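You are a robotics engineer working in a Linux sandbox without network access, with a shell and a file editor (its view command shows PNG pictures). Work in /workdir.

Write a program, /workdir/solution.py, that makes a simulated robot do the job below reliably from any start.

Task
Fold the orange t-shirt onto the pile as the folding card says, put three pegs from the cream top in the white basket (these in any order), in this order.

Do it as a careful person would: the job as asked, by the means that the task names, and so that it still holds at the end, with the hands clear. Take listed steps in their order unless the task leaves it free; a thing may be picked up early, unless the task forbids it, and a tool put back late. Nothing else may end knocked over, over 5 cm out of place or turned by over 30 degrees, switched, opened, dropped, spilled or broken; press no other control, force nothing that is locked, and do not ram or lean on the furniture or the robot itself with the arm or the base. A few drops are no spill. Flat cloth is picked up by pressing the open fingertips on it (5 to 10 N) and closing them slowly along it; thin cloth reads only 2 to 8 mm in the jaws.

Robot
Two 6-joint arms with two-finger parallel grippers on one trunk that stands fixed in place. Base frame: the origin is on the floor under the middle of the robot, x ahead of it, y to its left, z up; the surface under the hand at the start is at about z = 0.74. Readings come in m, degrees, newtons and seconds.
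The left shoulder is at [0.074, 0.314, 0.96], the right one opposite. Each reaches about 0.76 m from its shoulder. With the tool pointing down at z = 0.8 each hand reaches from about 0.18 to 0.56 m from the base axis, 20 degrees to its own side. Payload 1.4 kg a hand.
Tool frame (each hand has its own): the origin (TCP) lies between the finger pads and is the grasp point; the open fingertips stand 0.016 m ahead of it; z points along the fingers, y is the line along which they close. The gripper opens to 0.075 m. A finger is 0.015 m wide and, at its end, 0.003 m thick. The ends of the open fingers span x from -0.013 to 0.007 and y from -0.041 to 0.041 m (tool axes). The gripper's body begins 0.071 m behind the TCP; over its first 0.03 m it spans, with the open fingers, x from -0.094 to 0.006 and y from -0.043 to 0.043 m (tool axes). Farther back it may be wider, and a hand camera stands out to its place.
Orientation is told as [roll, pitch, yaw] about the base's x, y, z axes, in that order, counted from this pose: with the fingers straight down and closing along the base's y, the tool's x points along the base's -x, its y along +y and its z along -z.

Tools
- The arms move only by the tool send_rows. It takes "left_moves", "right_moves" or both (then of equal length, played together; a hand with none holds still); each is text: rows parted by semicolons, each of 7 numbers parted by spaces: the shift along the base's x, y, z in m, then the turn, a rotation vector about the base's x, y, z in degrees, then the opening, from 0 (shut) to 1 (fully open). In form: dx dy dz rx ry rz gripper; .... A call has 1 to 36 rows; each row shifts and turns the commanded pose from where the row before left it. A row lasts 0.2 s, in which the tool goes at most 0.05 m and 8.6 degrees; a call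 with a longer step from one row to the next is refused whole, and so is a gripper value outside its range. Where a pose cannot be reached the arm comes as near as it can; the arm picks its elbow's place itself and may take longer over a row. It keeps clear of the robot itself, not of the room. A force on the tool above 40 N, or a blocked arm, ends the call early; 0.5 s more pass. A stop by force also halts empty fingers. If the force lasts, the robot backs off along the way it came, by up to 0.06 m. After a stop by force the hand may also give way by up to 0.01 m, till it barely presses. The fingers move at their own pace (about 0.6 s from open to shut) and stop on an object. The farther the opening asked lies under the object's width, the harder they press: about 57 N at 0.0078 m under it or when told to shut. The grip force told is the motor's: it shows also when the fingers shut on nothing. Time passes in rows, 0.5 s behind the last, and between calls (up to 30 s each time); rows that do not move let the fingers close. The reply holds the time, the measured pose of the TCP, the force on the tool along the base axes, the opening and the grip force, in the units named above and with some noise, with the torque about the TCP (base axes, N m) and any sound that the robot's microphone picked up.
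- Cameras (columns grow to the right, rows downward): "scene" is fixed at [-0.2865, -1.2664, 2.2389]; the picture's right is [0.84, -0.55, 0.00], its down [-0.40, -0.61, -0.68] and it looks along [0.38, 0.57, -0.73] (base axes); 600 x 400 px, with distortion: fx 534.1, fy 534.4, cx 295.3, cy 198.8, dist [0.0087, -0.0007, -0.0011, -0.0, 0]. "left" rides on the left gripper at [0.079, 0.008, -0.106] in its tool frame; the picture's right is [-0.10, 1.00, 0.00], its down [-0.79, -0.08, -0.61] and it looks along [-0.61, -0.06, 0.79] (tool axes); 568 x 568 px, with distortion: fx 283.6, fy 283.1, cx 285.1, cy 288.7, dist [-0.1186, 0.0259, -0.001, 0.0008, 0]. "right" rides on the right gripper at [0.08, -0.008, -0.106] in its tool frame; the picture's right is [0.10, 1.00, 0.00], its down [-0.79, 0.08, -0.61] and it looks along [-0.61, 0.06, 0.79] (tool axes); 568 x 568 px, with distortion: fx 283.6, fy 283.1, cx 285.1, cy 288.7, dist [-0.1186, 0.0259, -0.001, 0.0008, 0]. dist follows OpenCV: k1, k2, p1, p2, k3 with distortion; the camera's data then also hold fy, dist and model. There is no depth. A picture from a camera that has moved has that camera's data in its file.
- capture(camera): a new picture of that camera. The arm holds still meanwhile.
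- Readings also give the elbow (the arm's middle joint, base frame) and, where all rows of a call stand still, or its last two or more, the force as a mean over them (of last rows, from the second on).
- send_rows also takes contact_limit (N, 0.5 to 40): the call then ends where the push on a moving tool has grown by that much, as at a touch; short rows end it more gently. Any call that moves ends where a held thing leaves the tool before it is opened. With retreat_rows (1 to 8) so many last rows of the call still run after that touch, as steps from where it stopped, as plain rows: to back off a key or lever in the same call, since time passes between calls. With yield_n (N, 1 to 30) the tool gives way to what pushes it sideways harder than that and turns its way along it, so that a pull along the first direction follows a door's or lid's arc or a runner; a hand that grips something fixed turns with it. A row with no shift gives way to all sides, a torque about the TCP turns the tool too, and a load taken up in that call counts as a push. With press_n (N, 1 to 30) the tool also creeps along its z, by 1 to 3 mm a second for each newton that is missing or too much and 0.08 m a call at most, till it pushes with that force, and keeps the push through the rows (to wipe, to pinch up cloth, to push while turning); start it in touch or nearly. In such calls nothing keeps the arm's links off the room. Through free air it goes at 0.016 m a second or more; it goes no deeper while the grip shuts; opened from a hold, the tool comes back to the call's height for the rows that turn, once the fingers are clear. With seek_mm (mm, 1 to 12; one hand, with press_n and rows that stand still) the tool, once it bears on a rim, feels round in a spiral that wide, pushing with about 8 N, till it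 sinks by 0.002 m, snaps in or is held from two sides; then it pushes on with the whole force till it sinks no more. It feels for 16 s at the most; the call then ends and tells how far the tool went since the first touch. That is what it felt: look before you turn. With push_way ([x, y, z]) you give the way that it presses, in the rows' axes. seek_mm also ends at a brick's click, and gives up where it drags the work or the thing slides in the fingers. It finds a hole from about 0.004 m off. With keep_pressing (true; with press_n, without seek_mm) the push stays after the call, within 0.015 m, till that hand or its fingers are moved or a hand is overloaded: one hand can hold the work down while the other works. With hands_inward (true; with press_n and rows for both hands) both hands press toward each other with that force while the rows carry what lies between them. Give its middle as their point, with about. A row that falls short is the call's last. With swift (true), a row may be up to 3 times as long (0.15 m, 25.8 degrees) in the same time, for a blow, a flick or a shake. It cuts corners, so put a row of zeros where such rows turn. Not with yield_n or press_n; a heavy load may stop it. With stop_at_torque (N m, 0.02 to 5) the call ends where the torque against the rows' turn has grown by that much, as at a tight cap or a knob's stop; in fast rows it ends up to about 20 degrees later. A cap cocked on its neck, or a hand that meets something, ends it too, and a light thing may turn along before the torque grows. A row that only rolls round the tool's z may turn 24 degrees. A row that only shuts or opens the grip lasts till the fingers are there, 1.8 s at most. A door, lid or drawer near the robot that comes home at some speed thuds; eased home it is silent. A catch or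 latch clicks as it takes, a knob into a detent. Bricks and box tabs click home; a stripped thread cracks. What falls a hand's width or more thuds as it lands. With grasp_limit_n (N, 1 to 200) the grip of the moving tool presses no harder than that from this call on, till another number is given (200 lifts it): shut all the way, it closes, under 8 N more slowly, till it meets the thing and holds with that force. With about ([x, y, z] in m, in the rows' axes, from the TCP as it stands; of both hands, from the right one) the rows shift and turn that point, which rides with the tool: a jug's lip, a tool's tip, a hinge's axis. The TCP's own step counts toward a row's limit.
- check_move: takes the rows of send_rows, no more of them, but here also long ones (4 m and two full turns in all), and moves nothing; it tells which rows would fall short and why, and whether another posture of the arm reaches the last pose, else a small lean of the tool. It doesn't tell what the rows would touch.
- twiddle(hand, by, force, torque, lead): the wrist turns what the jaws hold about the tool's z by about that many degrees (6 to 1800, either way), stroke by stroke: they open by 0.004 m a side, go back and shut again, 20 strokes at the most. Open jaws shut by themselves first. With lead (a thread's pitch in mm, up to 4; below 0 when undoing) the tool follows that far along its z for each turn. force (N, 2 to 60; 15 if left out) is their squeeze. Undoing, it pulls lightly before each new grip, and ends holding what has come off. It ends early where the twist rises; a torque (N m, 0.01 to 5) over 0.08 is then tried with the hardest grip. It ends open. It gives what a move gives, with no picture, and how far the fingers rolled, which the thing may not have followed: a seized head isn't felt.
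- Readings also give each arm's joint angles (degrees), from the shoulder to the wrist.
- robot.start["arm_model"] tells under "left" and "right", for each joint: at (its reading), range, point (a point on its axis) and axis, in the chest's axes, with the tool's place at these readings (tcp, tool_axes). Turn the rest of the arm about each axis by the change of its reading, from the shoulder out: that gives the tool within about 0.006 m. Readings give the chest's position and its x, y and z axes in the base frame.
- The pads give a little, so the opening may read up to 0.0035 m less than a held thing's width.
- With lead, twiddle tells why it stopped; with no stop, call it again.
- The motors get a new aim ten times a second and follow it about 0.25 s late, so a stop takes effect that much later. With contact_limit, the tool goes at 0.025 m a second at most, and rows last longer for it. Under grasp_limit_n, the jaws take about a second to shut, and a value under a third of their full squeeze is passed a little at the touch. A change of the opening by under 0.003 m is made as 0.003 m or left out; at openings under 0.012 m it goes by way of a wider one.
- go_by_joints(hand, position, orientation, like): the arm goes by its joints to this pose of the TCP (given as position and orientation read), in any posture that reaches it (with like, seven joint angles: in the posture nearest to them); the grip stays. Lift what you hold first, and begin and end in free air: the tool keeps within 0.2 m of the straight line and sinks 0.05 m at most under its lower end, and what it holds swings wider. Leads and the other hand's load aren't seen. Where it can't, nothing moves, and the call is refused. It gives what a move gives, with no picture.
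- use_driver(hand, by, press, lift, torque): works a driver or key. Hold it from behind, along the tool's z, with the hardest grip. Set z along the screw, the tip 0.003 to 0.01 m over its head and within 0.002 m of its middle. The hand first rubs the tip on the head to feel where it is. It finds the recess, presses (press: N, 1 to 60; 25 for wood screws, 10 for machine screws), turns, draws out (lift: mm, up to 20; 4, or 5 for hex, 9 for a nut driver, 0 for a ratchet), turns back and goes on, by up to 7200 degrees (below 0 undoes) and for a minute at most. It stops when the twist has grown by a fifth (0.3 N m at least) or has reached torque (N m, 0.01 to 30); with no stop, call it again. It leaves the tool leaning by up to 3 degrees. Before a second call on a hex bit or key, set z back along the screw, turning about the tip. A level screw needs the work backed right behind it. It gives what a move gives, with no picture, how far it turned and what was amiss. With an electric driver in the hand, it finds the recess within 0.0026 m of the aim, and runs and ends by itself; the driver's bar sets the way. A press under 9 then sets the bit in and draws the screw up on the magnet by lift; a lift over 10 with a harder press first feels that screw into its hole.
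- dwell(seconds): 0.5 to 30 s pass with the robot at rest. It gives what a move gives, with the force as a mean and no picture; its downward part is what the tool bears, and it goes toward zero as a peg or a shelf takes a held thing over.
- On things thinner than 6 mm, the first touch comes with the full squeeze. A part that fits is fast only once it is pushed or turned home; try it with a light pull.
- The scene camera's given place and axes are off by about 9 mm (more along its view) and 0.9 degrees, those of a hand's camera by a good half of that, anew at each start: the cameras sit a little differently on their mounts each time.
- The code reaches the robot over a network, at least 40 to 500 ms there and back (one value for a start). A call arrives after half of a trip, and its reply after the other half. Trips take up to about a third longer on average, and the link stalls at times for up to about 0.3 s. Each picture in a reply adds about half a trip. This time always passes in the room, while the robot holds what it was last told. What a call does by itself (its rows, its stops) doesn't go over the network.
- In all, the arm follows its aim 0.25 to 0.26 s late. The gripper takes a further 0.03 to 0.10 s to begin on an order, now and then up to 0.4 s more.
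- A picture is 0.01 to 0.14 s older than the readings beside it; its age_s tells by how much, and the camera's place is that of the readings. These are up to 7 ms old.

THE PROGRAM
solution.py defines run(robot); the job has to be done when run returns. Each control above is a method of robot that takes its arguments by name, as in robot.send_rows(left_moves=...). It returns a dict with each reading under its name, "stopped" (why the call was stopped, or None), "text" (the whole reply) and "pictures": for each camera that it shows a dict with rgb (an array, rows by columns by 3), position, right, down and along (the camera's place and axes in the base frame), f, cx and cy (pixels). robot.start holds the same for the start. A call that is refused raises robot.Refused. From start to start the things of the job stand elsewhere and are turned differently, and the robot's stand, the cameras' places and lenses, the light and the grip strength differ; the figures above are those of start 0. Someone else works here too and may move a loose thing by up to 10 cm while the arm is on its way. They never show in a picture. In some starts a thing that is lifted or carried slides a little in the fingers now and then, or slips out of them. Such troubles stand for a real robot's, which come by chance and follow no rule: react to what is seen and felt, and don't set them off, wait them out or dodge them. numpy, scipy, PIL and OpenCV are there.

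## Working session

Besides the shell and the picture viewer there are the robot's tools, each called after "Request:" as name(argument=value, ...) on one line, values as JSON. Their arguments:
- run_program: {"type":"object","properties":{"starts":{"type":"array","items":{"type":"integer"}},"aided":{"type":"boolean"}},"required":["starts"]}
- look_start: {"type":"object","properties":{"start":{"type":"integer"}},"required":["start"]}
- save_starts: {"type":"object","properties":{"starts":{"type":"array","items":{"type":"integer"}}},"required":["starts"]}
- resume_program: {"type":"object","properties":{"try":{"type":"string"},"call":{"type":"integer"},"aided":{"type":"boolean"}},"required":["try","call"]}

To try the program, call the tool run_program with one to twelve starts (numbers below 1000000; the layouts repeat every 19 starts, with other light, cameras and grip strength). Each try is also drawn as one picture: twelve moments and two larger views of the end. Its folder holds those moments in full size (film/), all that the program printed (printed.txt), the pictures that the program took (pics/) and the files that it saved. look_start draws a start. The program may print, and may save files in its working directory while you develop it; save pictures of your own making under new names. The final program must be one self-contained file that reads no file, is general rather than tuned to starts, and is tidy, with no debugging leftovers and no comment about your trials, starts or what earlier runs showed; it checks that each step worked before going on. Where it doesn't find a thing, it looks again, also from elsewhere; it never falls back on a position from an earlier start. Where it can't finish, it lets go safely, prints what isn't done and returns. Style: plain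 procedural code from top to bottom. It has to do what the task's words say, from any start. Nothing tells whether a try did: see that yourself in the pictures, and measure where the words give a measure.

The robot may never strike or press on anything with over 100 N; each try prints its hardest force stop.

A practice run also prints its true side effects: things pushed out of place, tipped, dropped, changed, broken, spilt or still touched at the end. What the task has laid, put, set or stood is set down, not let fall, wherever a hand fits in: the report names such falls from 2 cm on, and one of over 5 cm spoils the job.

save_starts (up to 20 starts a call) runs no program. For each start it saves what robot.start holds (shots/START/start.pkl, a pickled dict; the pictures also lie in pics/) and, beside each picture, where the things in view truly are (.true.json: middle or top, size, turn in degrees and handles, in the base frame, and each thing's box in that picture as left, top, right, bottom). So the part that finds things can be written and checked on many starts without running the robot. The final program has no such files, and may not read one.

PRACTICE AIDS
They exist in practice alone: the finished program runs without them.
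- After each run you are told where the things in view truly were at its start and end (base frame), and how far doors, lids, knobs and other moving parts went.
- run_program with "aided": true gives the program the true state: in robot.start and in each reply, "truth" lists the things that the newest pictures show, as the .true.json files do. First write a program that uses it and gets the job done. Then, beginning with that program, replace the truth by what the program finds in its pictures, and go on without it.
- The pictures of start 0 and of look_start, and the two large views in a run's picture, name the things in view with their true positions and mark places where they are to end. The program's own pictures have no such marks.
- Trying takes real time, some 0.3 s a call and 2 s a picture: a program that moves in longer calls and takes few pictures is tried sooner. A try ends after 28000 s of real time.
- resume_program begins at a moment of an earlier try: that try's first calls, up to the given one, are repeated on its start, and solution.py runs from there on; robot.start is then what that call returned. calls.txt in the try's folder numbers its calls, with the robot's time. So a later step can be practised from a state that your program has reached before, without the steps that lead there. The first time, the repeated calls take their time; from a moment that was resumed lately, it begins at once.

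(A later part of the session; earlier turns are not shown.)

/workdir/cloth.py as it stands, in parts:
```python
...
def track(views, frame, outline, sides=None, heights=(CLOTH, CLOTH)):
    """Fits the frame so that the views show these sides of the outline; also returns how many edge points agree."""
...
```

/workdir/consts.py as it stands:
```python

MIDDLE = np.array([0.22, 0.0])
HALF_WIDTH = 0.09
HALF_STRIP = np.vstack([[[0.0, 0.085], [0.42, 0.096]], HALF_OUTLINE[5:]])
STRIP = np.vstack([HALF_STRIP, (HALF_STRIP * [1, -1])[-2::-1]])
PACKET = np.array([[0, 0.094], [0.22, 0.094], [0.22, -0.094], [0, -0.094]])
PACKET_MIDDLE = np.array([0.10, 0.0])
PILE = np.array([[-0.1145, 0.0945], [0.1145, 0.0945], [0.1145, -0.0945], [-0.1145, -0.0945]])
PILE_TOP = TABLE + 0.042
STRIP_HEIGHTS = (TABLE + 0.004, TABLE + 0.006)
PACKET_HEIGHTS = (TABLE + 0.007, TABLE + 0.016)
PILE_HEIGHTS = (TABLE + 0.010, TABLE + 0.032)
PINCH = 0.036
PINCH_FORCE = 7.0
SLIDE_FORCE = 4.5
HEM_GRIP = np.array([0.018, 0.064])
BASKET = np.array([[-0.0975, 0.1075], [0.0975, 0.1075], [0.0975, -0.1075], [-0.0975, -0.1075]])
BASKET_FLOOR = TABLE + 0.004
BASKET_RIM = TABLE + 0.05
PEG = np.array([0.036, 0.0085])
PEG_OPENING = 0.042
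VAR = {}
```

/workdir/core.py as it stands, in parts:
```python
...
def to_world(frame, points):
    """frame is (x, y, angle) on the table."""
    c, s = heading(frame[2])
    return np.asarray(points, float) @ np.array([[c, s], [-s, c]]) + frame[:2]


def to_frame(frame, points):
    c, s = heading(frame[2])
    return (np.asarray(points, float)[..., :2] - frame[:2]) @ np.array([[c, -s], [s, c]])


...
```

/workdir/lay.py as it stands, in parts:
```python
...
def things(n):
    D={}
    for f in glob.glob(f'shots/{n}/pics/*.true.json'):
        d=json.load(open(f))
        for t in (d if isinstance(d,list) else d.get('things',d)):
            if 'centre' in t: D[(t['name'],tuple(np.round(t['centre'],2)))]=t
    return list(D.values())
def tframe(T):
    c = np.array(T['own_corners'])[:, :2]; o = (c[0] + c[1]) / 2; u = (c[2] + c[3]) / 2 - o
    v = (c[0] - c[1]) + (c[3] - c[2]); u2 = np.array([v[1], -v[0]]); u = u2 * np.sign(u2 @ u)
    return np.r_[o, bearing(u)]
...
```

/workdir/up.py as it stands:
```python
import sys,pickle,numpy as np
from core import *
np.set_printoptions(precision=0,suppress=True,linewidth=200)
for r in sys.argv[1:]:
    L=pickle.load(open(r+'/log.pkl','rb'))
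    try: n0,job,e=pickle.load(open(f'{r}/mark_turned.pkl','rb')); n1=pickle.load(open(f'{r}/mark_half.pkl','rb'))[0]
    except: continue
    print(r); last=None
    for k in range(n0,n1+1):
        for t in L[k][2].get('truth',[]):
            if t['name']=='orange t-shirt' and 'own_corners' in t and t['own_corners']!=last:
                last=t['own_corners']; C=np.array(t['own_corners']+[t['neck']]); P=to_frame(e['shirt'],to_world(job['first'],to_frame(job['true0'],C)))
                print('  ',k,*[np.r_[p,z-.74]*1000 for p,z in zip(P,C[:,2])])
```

```bash
cd /workdir && cat lay.py | head -40; python3 - <<'E'
from lay import things,tframe
import numpy as np
np.set_printoptions(precision=3,suppress=True)
for n in range(19):
    T=things(n); s=[tframe(t) for t in T if 'own_corners' in t][0]
    P=[t for t in T if 'folded' in t['name'] and t['centre'][2]>.76]
    c=s[:2]+.22*np.array([np.cos(s[2]),np.sin(s[2])])
    print(n,'shirt',c,round(np.degrees(s[2])),'pile',P and (np.array(P[0]['centre'][:2]),P[0]['yaw']+90),'pegs',[tuple(np.round(t['centre'][:2],2)) for t in T if t['name']=='peg'])
E
```

```text
import json,glob,pickle
from core import *
def things(n):
    D={}
    for f in glob.glob(f'shots/{n}/pics/*.true.json'):
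        d=json.load(open(f))
        for t in (d if isinstance(d,list) else d.get('things',d)):
            if 'centre' in t: D[(t['name'],tuple(np.round(t['centre'],2)))]=t
    return list(D.values())
def tframe(T):
    c = np.array(T['own_corners'])[:, :2]; o = (c[0] + c[1]) / 2; u = (c[2] + c[3]) / 2 - o
    v = (c[0] - c[1]) + (c[3] - c[2]); u2 = np.array([v[1], -v[0]]); u = u2 * np.sign(u2 @ u)
    return np.r_[o, bearing(u)]
if __name__=='__main__':
    tiles=[];S=240
    P=lambda p:np.round(np.stack([(0.7-np.array(p)[...,1])*S,(0.95-np.array(p)[...,0])*S],-1)).astype(np.int32)
    for n in range(19):
        im=np.full((int(0.95*S),int(1.65*S),3),255,np.uint8)
        for x in np.arange(0,1,.1): cv2.line(im,P([x,.7]),P([x,-1]),(225,225,225))
        for y in np.arange(-.9,.7,.1): cv2.line(im,P([0,y]),P([1,y]),(225,225,225) if abs(y)>.01 else (150,150,150))
        for s in(1,-1):
            for r in (.53,.65): cv2.circle(im,P([.06,s*.3]),int(r*S),(150,200,150))
        line=f'{n:2d}'
        for t in things(n):
            if 'own_corners' in t:
                f=tframe(t); cv2.polylines(im,[P(to_world(f,OUTLINE))],True,(0,120,255),2); c=to_world(f,[.22,0]); line+=f' shirt {c[0]:.3f} {c[1]:+.3f} {np.degrees(f[2]):+.0f}'
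            elif 'size' in t:
                a,b=t['size'][:2]; f=np.r_[t['centre'][:2],np.radians(t['yaw'])]
                col={'peg':(255,0,0),'white basket':(90,90,90),'blue scrap tray':(255,180,0)}.get(t['name'],(0,0,200) if 'folded' in t['name'] else (0,160,0))
                cv2.polylines(im,[P(to_world(f,np.array([[1,1],[1,-1],[-1,-1],[-1,1]])*[a/2,b/2]))],True,col,1)
                if 'folded' in t['name'] and t['centre'][2]>.76: pl=f' pile {f[0]:.3f} {f[1]:+.3f} {t["yaw"]+90:+.0f} r={np.hypot(f[0]-.06,f[1]+.3):.2f} b={np.degrees(np.arctan2(f[1]+.3,f[0]-.06)):.0f}'
        print(line,pl)
        cv2.putText(im,str(n),(3,15),0,.6,(0,0,0),2); cv2.rectangle(im,(0,0),im.shape[1::-1],(0,0,0)); tiles.append(im)
    tiles.append(tiles[0]*0+255)
    cv2.imwrite('v/lay.png',np.vstack([np.hstack(tiles[i:i+4]) for i in range(0,20,4)]))
0 shirt [ 0.465 -0.091] 90 pile (array([ 0.397, -0.503]), -2.0) pegs [(np.float64(0.22), np.float64(-0.56)), (np.float64(0.34), np.float64(0.47)), (np.float64(0.44), np.float64(0.45))]
1 shirt [ 0.464 -0.191] 80 pile [] pegs [(np.float64(0.26), np.float64(-0.54)), (np.float64(0.45), np.float64(0.44)), (np.float64(0.57), np.float64(0.24))]
2 shirt [ 0.465 -0.29 ] 88 pile [] pegs [(np.float64(0.27), np.float64(-0.64)), (np.float64(0.44), np.float64(0.28)), (np.float64(0.32), np.float64(0.1))]
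3 shirt [0.465 0.02 ] -89 pile (array([ 0.376, -0.388]), 10.0) pegs [(np.float64(0.54), np.float64(-0.61)), (np.float64(0.26), np.float64(0.39)), (np.float64(0.41), np.float64(0.65))]
4 shirt [0.464 0.009] 80 pile (array([ 0.399, -0.384]), 0.0) pegs [(np.float64(0.41), np.float64(0.57)), (np.float64(0.34), np.float64(0.44)), (np.float64(0.52), np.float64(-0.59))]
5 shirt [ 0.465 -0.23 ] -93 pile [] pegs [(np.float64(0.44), np.float64(0.15)), (np.float64(0.25), np.float64(-0.6)), (np.float64(0.43), np.float64(0.44))]
6 shirt [ 0.514 -0.08 ] -87 pile (array([ 0.466, -0.457]), -20.0) pegs [(np.float64(0.31), np.float64(0.38)), (np.float64(0.28), np.float64(-0.51)), (np.float64(0.4), np.float64(0.5))]
7 shirt [ 0.566 -0.18 ] -101 pile (array([ 0.556, -0.583]), 10.0) pegs [(np.float64(0.37), np.float64(-0.57)), (np.float64(0.35), np.float64(0.3)), (np.float64(0.34), np.float64(0.18))]
8 shirt [0.465 0.02 ] -88 pile (array([ 0.38 , -0.346]), 14.0) pegs [(np.float64(0.42), np.float64(0.59)), (np.float64(0.45), np.float64(-0.62)), (np.float64(0.25), np.float64(0.39))]
9 shirt [ 0.465 -0.28 ] -98 pile (array([ 0.431, -0.646]), -5.0) pegs [(np.float64(0.32), np.float64(0.19)), (np.float64(0.36), np.float64(0.28)), (np.float64(0.27), np.float64(-0.81))]
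10 shirt [ 0.515 -0.241] 92 pile (array([ 0.466, -0.611]), 26.0) pegs [(np.float64(0.28), np.float64(-0.69)), (np.float64(0.36), np.float64(0.39)), (np.float64(0.34), np.float64(0.17))]
11 shirt [0.515 0.059] 87 pile (array([ 0.473, -0.306]), -11.0) pegs [(np.float64(0.45), np.float64(0.62)), (np.float64(0.53), np.float64(-0.56)), (np.float64(0.28), np.float64(0.52))]
12 shirt [ 0.515 -0.141] 91 pile (array([ 0.495, -0.55 ]), -2.0) pegs [(np.float64(0.3), np.float64(-0.57)), (np.float64(0.46), np.float64(0.41)), (np.float64(0.37), np.float64(0.47))]
13 shirt [ 0.466 -0.141] 98 pile (array([ 0.474, -0.547]), -3.0) pegs [(np.float64(0.24), np.float64(0.35)), (np.float64(0.29), np.float64(-0.52)), (np.float64(0.58), np.float64(0.48))]
14 shirt [ 0.566 -0.191] 102 pile (array([ 0.555, -0.605]), 14.0) pegs [(np.float64(0.35), np.float64(-0.55)), (np.float64(0.38), np.float64(0.28)), (np.float64(0.36), np.float64(0.16))]
15 shirt [ 0.465 -0.23 ] -89 pile (array([ 0.451, -0.631]), 10.0) pegs [(np.float64(0.27), np.float64(0.11)), (np.float64(0.35), np.float64(0.39)), (np.float64(0.24), np.float64(-0.62))]
16 shirt [ 0.514 -0.13 ] -86 pile (array([ 0.482, -0.506]), -22.0) pegs [(np.float64(0.42), np.float64(0.52)), (np.float64(0.65), np.float64(0.32)), (np.float64(0.28), np.float64(-0.62))]
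17 shirt [ 0.516 -0.141] 96 pile (array([ 0.499, -0.527]), -14.0) pegs [(np.float64(0.29), np.float64(-0.52)), (np.float64(0.32), np.float64(0.26)), (np.float64(0.47), np.float64(0.47))]
18 shirt [ 0.466 -0.13 ] -94 pile (array([ 0.453, -0.576]), 1.0) pegs [(np.float64(0.42), np.float64(0.54)), (np.float64(0.24), np.float64(0.43)), (np.float64(0.24), np.float64(-0.57))]
```

View /workdir/v/lay.png

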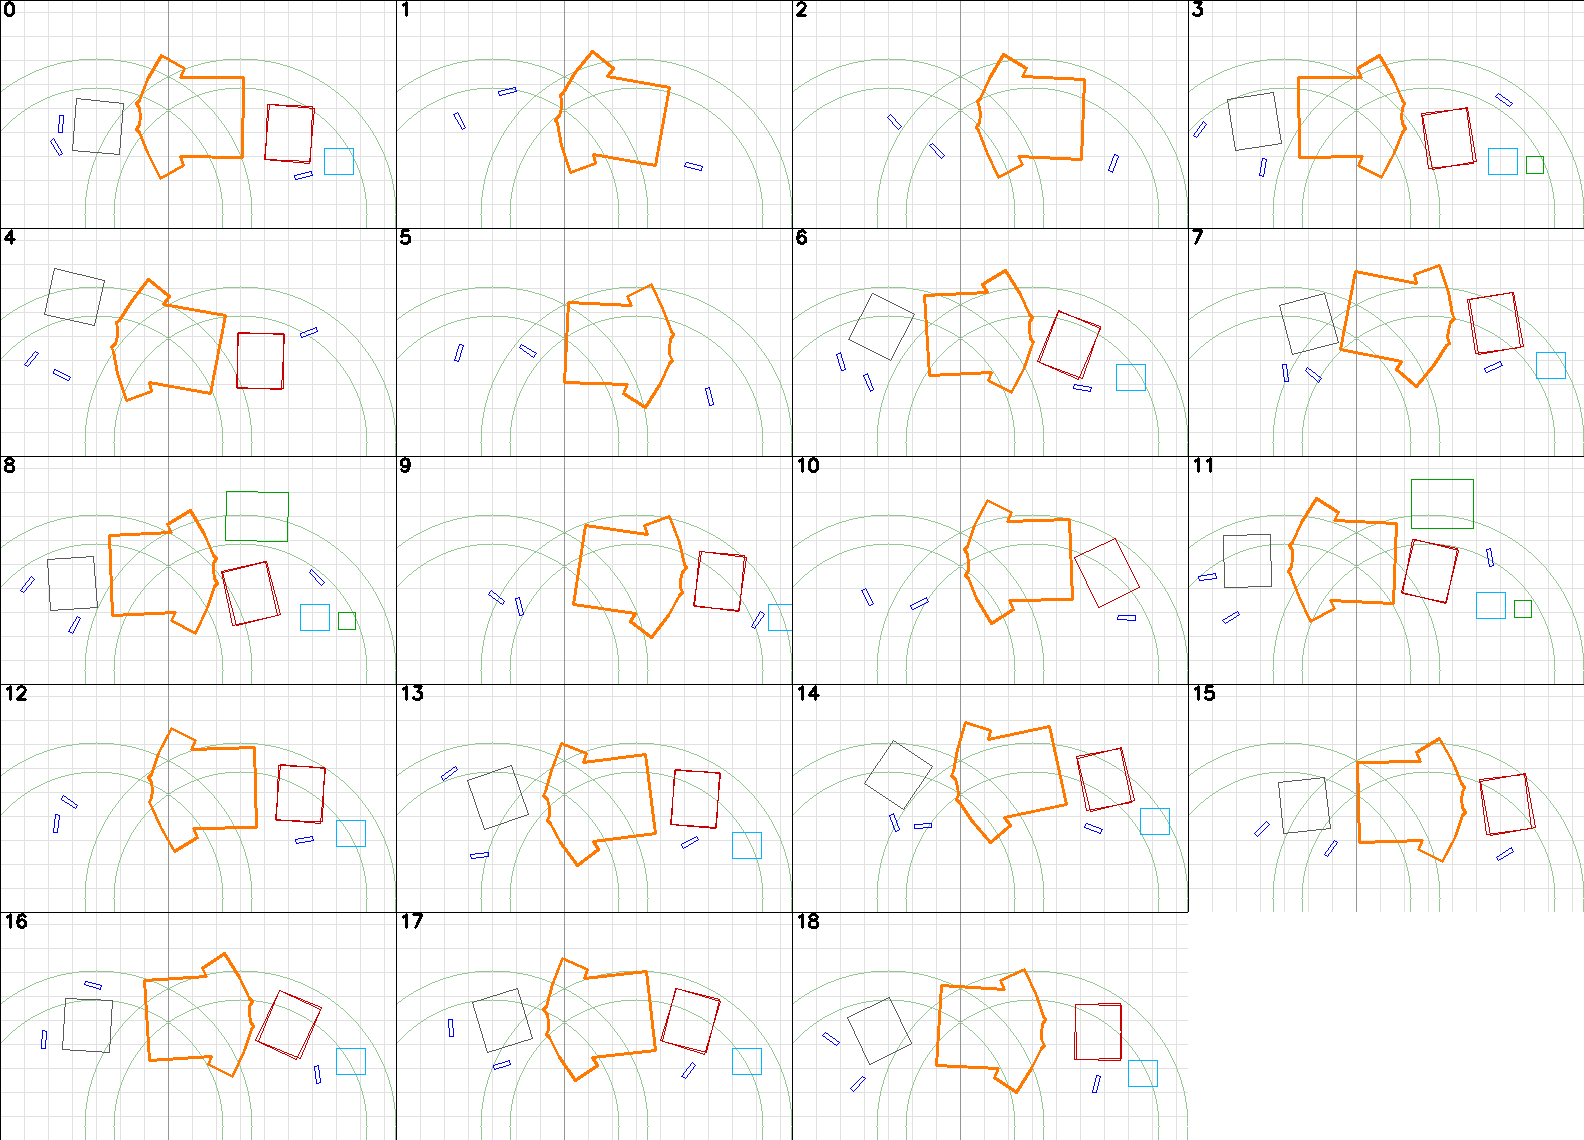

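```bash
cd /workdir && cat > up2.py <<'E'
import sys,pickle,numpy as np
src=''.join(open(f).read() for f in ('core.py','consts.py','cloth.py')); exec(src)
say=lambda *a:None
np.set_printoptions(precision=1,suppress=True,linewidth=200)
for r in sys.argv[1:]:
    L=pickle.load(open(r+'/log.pkl','rb')); S=pickle.load(open(r+'/shots.pkl','rb'))
    try: n0,job,e=pickle.load(open(f'{r}/mark_turned.pkl','rb')); n1=pickle.load(open(f'{r}/mark_half.pkl','rb'))[0]
    except Exception as x: print(x); continue
    V=[v for t,v in S if t=='up']; strip=e['shirt']
    sides=(STRIP[:,0]>.4)&(np.roll(STRIP,-1,0)[:,0]>.4)
    out=[]
    for vs in ([V[0]],[V[1]],V):
        for d in (.125,.165):
            f,a=track(vs,np.r_[to_world(strip,[-d,0]),strip[2]],STRIP,sides,STRIP_HEIGHTS)
            out.append((round(1000*to_frame(strip,to_world(f,[.4266,0]))[0]),a))
    T=[]
    for k in range(n0,n1+1):
        for t in L[k][2].get('truth',[]):
            if t['name']=='orange t-shirt' and 'own_corners' in t:
                p=round(1000*to_frame(strip,to_world(job['first'],to_frame(job['true0'],np.array(t['neck']))))[0])
                if not T or T[-1]!=p: T.append(p)
    print(r,out,T)
E
python3 up2.py runs/023_*; python3 up.py runs/023_* | head -40
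```

```text
runs/023_start21 [(259, 45), (259, 45), (266, 54), (266, 54), (262, 94), (262, 90)] [370, 369, 365, 279, 275, 274, 272]
runs/023_start28 [(280, 54), (279, 54), (276, 55), (276, 55), (277, 108), (277, 108)] [420, 409, 285, 283, 281, 282]
runs/023_start32 [(262, 46), (262, 46), (272, 54), (272, 54), (266, 77), (265, 71)] [421, 407, 280, 278, 277, 276]
runs/023_start50 [(268, 43), (268, 43), (270, 57), (270, 57), (269, 99), (269, 99)] [424, 404, 280, 276, 277]
runs/023_start62 [(286, 51), (286, 51), (288, 42), (288, 42), (287, 93), (287, 93)] [415, 412, 293, 292, 290]
runs/023_start64 [(279, 55), (278, 55), (261, 56), (261, 56), (269, 36), (266, 35)] [427, 410, 282, 279, 278, 276, 277]
runs/023_start21
   68 [  5. -37.  15.] [ 8. 20. 17.] [310.   3.  10.] [294.  53.  14.] [370.  74.   2.]
   70 [  3. -36.  14.] [ 7. 20. 16.] [309.   3.  10.] [293.  53.  14.] [369.  74.   2.]
   71 [ -8. -41.  24.] [-2. 24. 20.] [298.   3.  10.] [286.  53.  13.] [365.  68.   2.]
   73 [ 18. -50. 251.] [ -4.  20. 224.] [193. -18.  10.] [190.  34.  12.] [279.  30.   2.]
   74 [ 14. -50. 251.] [ -4.  23. 224.] [189. -19.  10.] [186.  33.  12.] [275.  29.   2.]
   75 [ 13. -50. 251.] [ -5.  24. 224.] [188. -20.  10.] [186.  33.  12.] [275.  29.   2.]
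   76 [277. -46.  42.] [258.  33.  39.] [187. -20.   9.] [184.  33.  10.] [274.  27.   2.]
   77 [324. -28.   2.] [328.  34.   2.] [187. -20.   9.] [184.  33.  10.] [272.  26.   2.]
runs/023_start28
   62 [  6. -14.  16.] [ 3. 42. 18.] [334. -50.  14.] [339. -22.  13.] [420.  -7.   2.]
   65 [  3. -17.  14.] [ 3. 44. 18.] [334. -50.  14.] [339. -22.  13.] [420.  -7.   2.]
   66 [ -7. -30.  26.] [ 7. 51. 27.] [321. -56.  14.] [327. -28.  13.] [409. -17.   2.]
   67 [  7. -25. 245.] [  5.  44. 242.] [199. -55.  14.] [203. -28.  13.] [285. -14.   2.]
   68 [  3. -25. 246.] [  3.  47. 239.] [197. -56.  14.] [201. -29.  13.] [283. -14.   2.]
   69 [  3. -25. 246.] [  3.  48. 239.] [197. -56.  14.] [201. -29.  13.] [283. -14.   2.]
   70 [258. -27.  38.] [257.  39.  47.] [196. -55.  11.] [201. -28.  13.] [281. -16.   2.]
   71 [330. -29.   2.] [329.  35.  10.] [197. -55.  11.] [202. -28.  13.] [282. -16.   2.]
runs/023_start32
   60 [ 3. -4. 24.] [-0.  9. 14.] [354.  -4.  15.] [339.  37.  20.] [421.  14.   2.]
   62 [ 3. -2. 23.] [-0.  8. 14.] [354.  -4.  15.] [339.  37.  20.] [421.  14.   2.]
   63 [ -8. -12.  25.] [-10.  16.  12.] [339.  -6.  14.] [326.  35.  20.] [407.  11.   2.]
   64 [  5.  -5. 249.] [-10.  15. 226.] [212.  -8.  14.] [198.  34.  19.] [280.  12.   2.]
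   65 [  1.  -6. 245.] [ -9.  15. 226.] [211.  -8.  14.] [197.  34.  19.] [278.  12.   2.]
   66 [ -2.  -7. 245.] [-10.  17. 224.] [210.  -8.  14.] [196.  34.  19.] [277.  12.   2.]
   67 [258.  -2.  44.] [247.  21.  36.] [210.  -7.  12.] [196.  34.  14.] [277.  11.   2.]
   68 [317.   5.   2.] [322.  13.   8.] [210.  -7.  13.] [196.  34.  14.] [276.  12.   2.]
runs/023_start50
   73 [ -2. -19.  16.] [14. 18. 23.] [338. -30.  11.] [326.  37.  20.] [424.  -0.   2.]
   75 [ -2. -16.  17.] [13. 17. 23.] [336. -31.  11.] [326.  38.  20.] [424.  -1.   2.]
   76 [-11. -35.  20.] [ 1. 26. 18.] [317. -33.  11.] [306.  37.  20.] [404.  -4.   2.]
   78 [ -6. -37. 243.] [  5.  22. 240.] [193. -28.  11.] [181.  41.  20.] [280.   4.   2.]
   79 [ -8. -35. 243.] [  6.  26. 240.] [189. -28.  11.] [177.  40.  20.] [276.   3.   2.]
   80 [-10. -34. 244.] [  6.  27. 240.] [190. -29.  11.] [177.  40.  20.] [276.   3.   2.]
   81 [249. -27.  45.] [272.  26.  44.] [190. -28.  11.] [179.  44.  13.] [276.   3.   2.]
   82 [333. -23.   5.] [329.  23.   3.] [192. -28.  10.] [180.  44.  13.] [277.   3.   2.]
runs/023_start62
   69 [  4. -16.  15.] [ 2. 33. 19.] [323. -56.  20.] [320.   6.  17.] [415. -10.   2.]
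   78 [  2. -17.  15.] [ 1. 34. 19.] [323. -56.  20.] [320.   6.  17.] [415. -10.   2.]
   79 [ -5. -23.  20.] [-1. 44. 16.] [317. -57.  20.] [316.   4.  17.] [412. -14.   2.]
```

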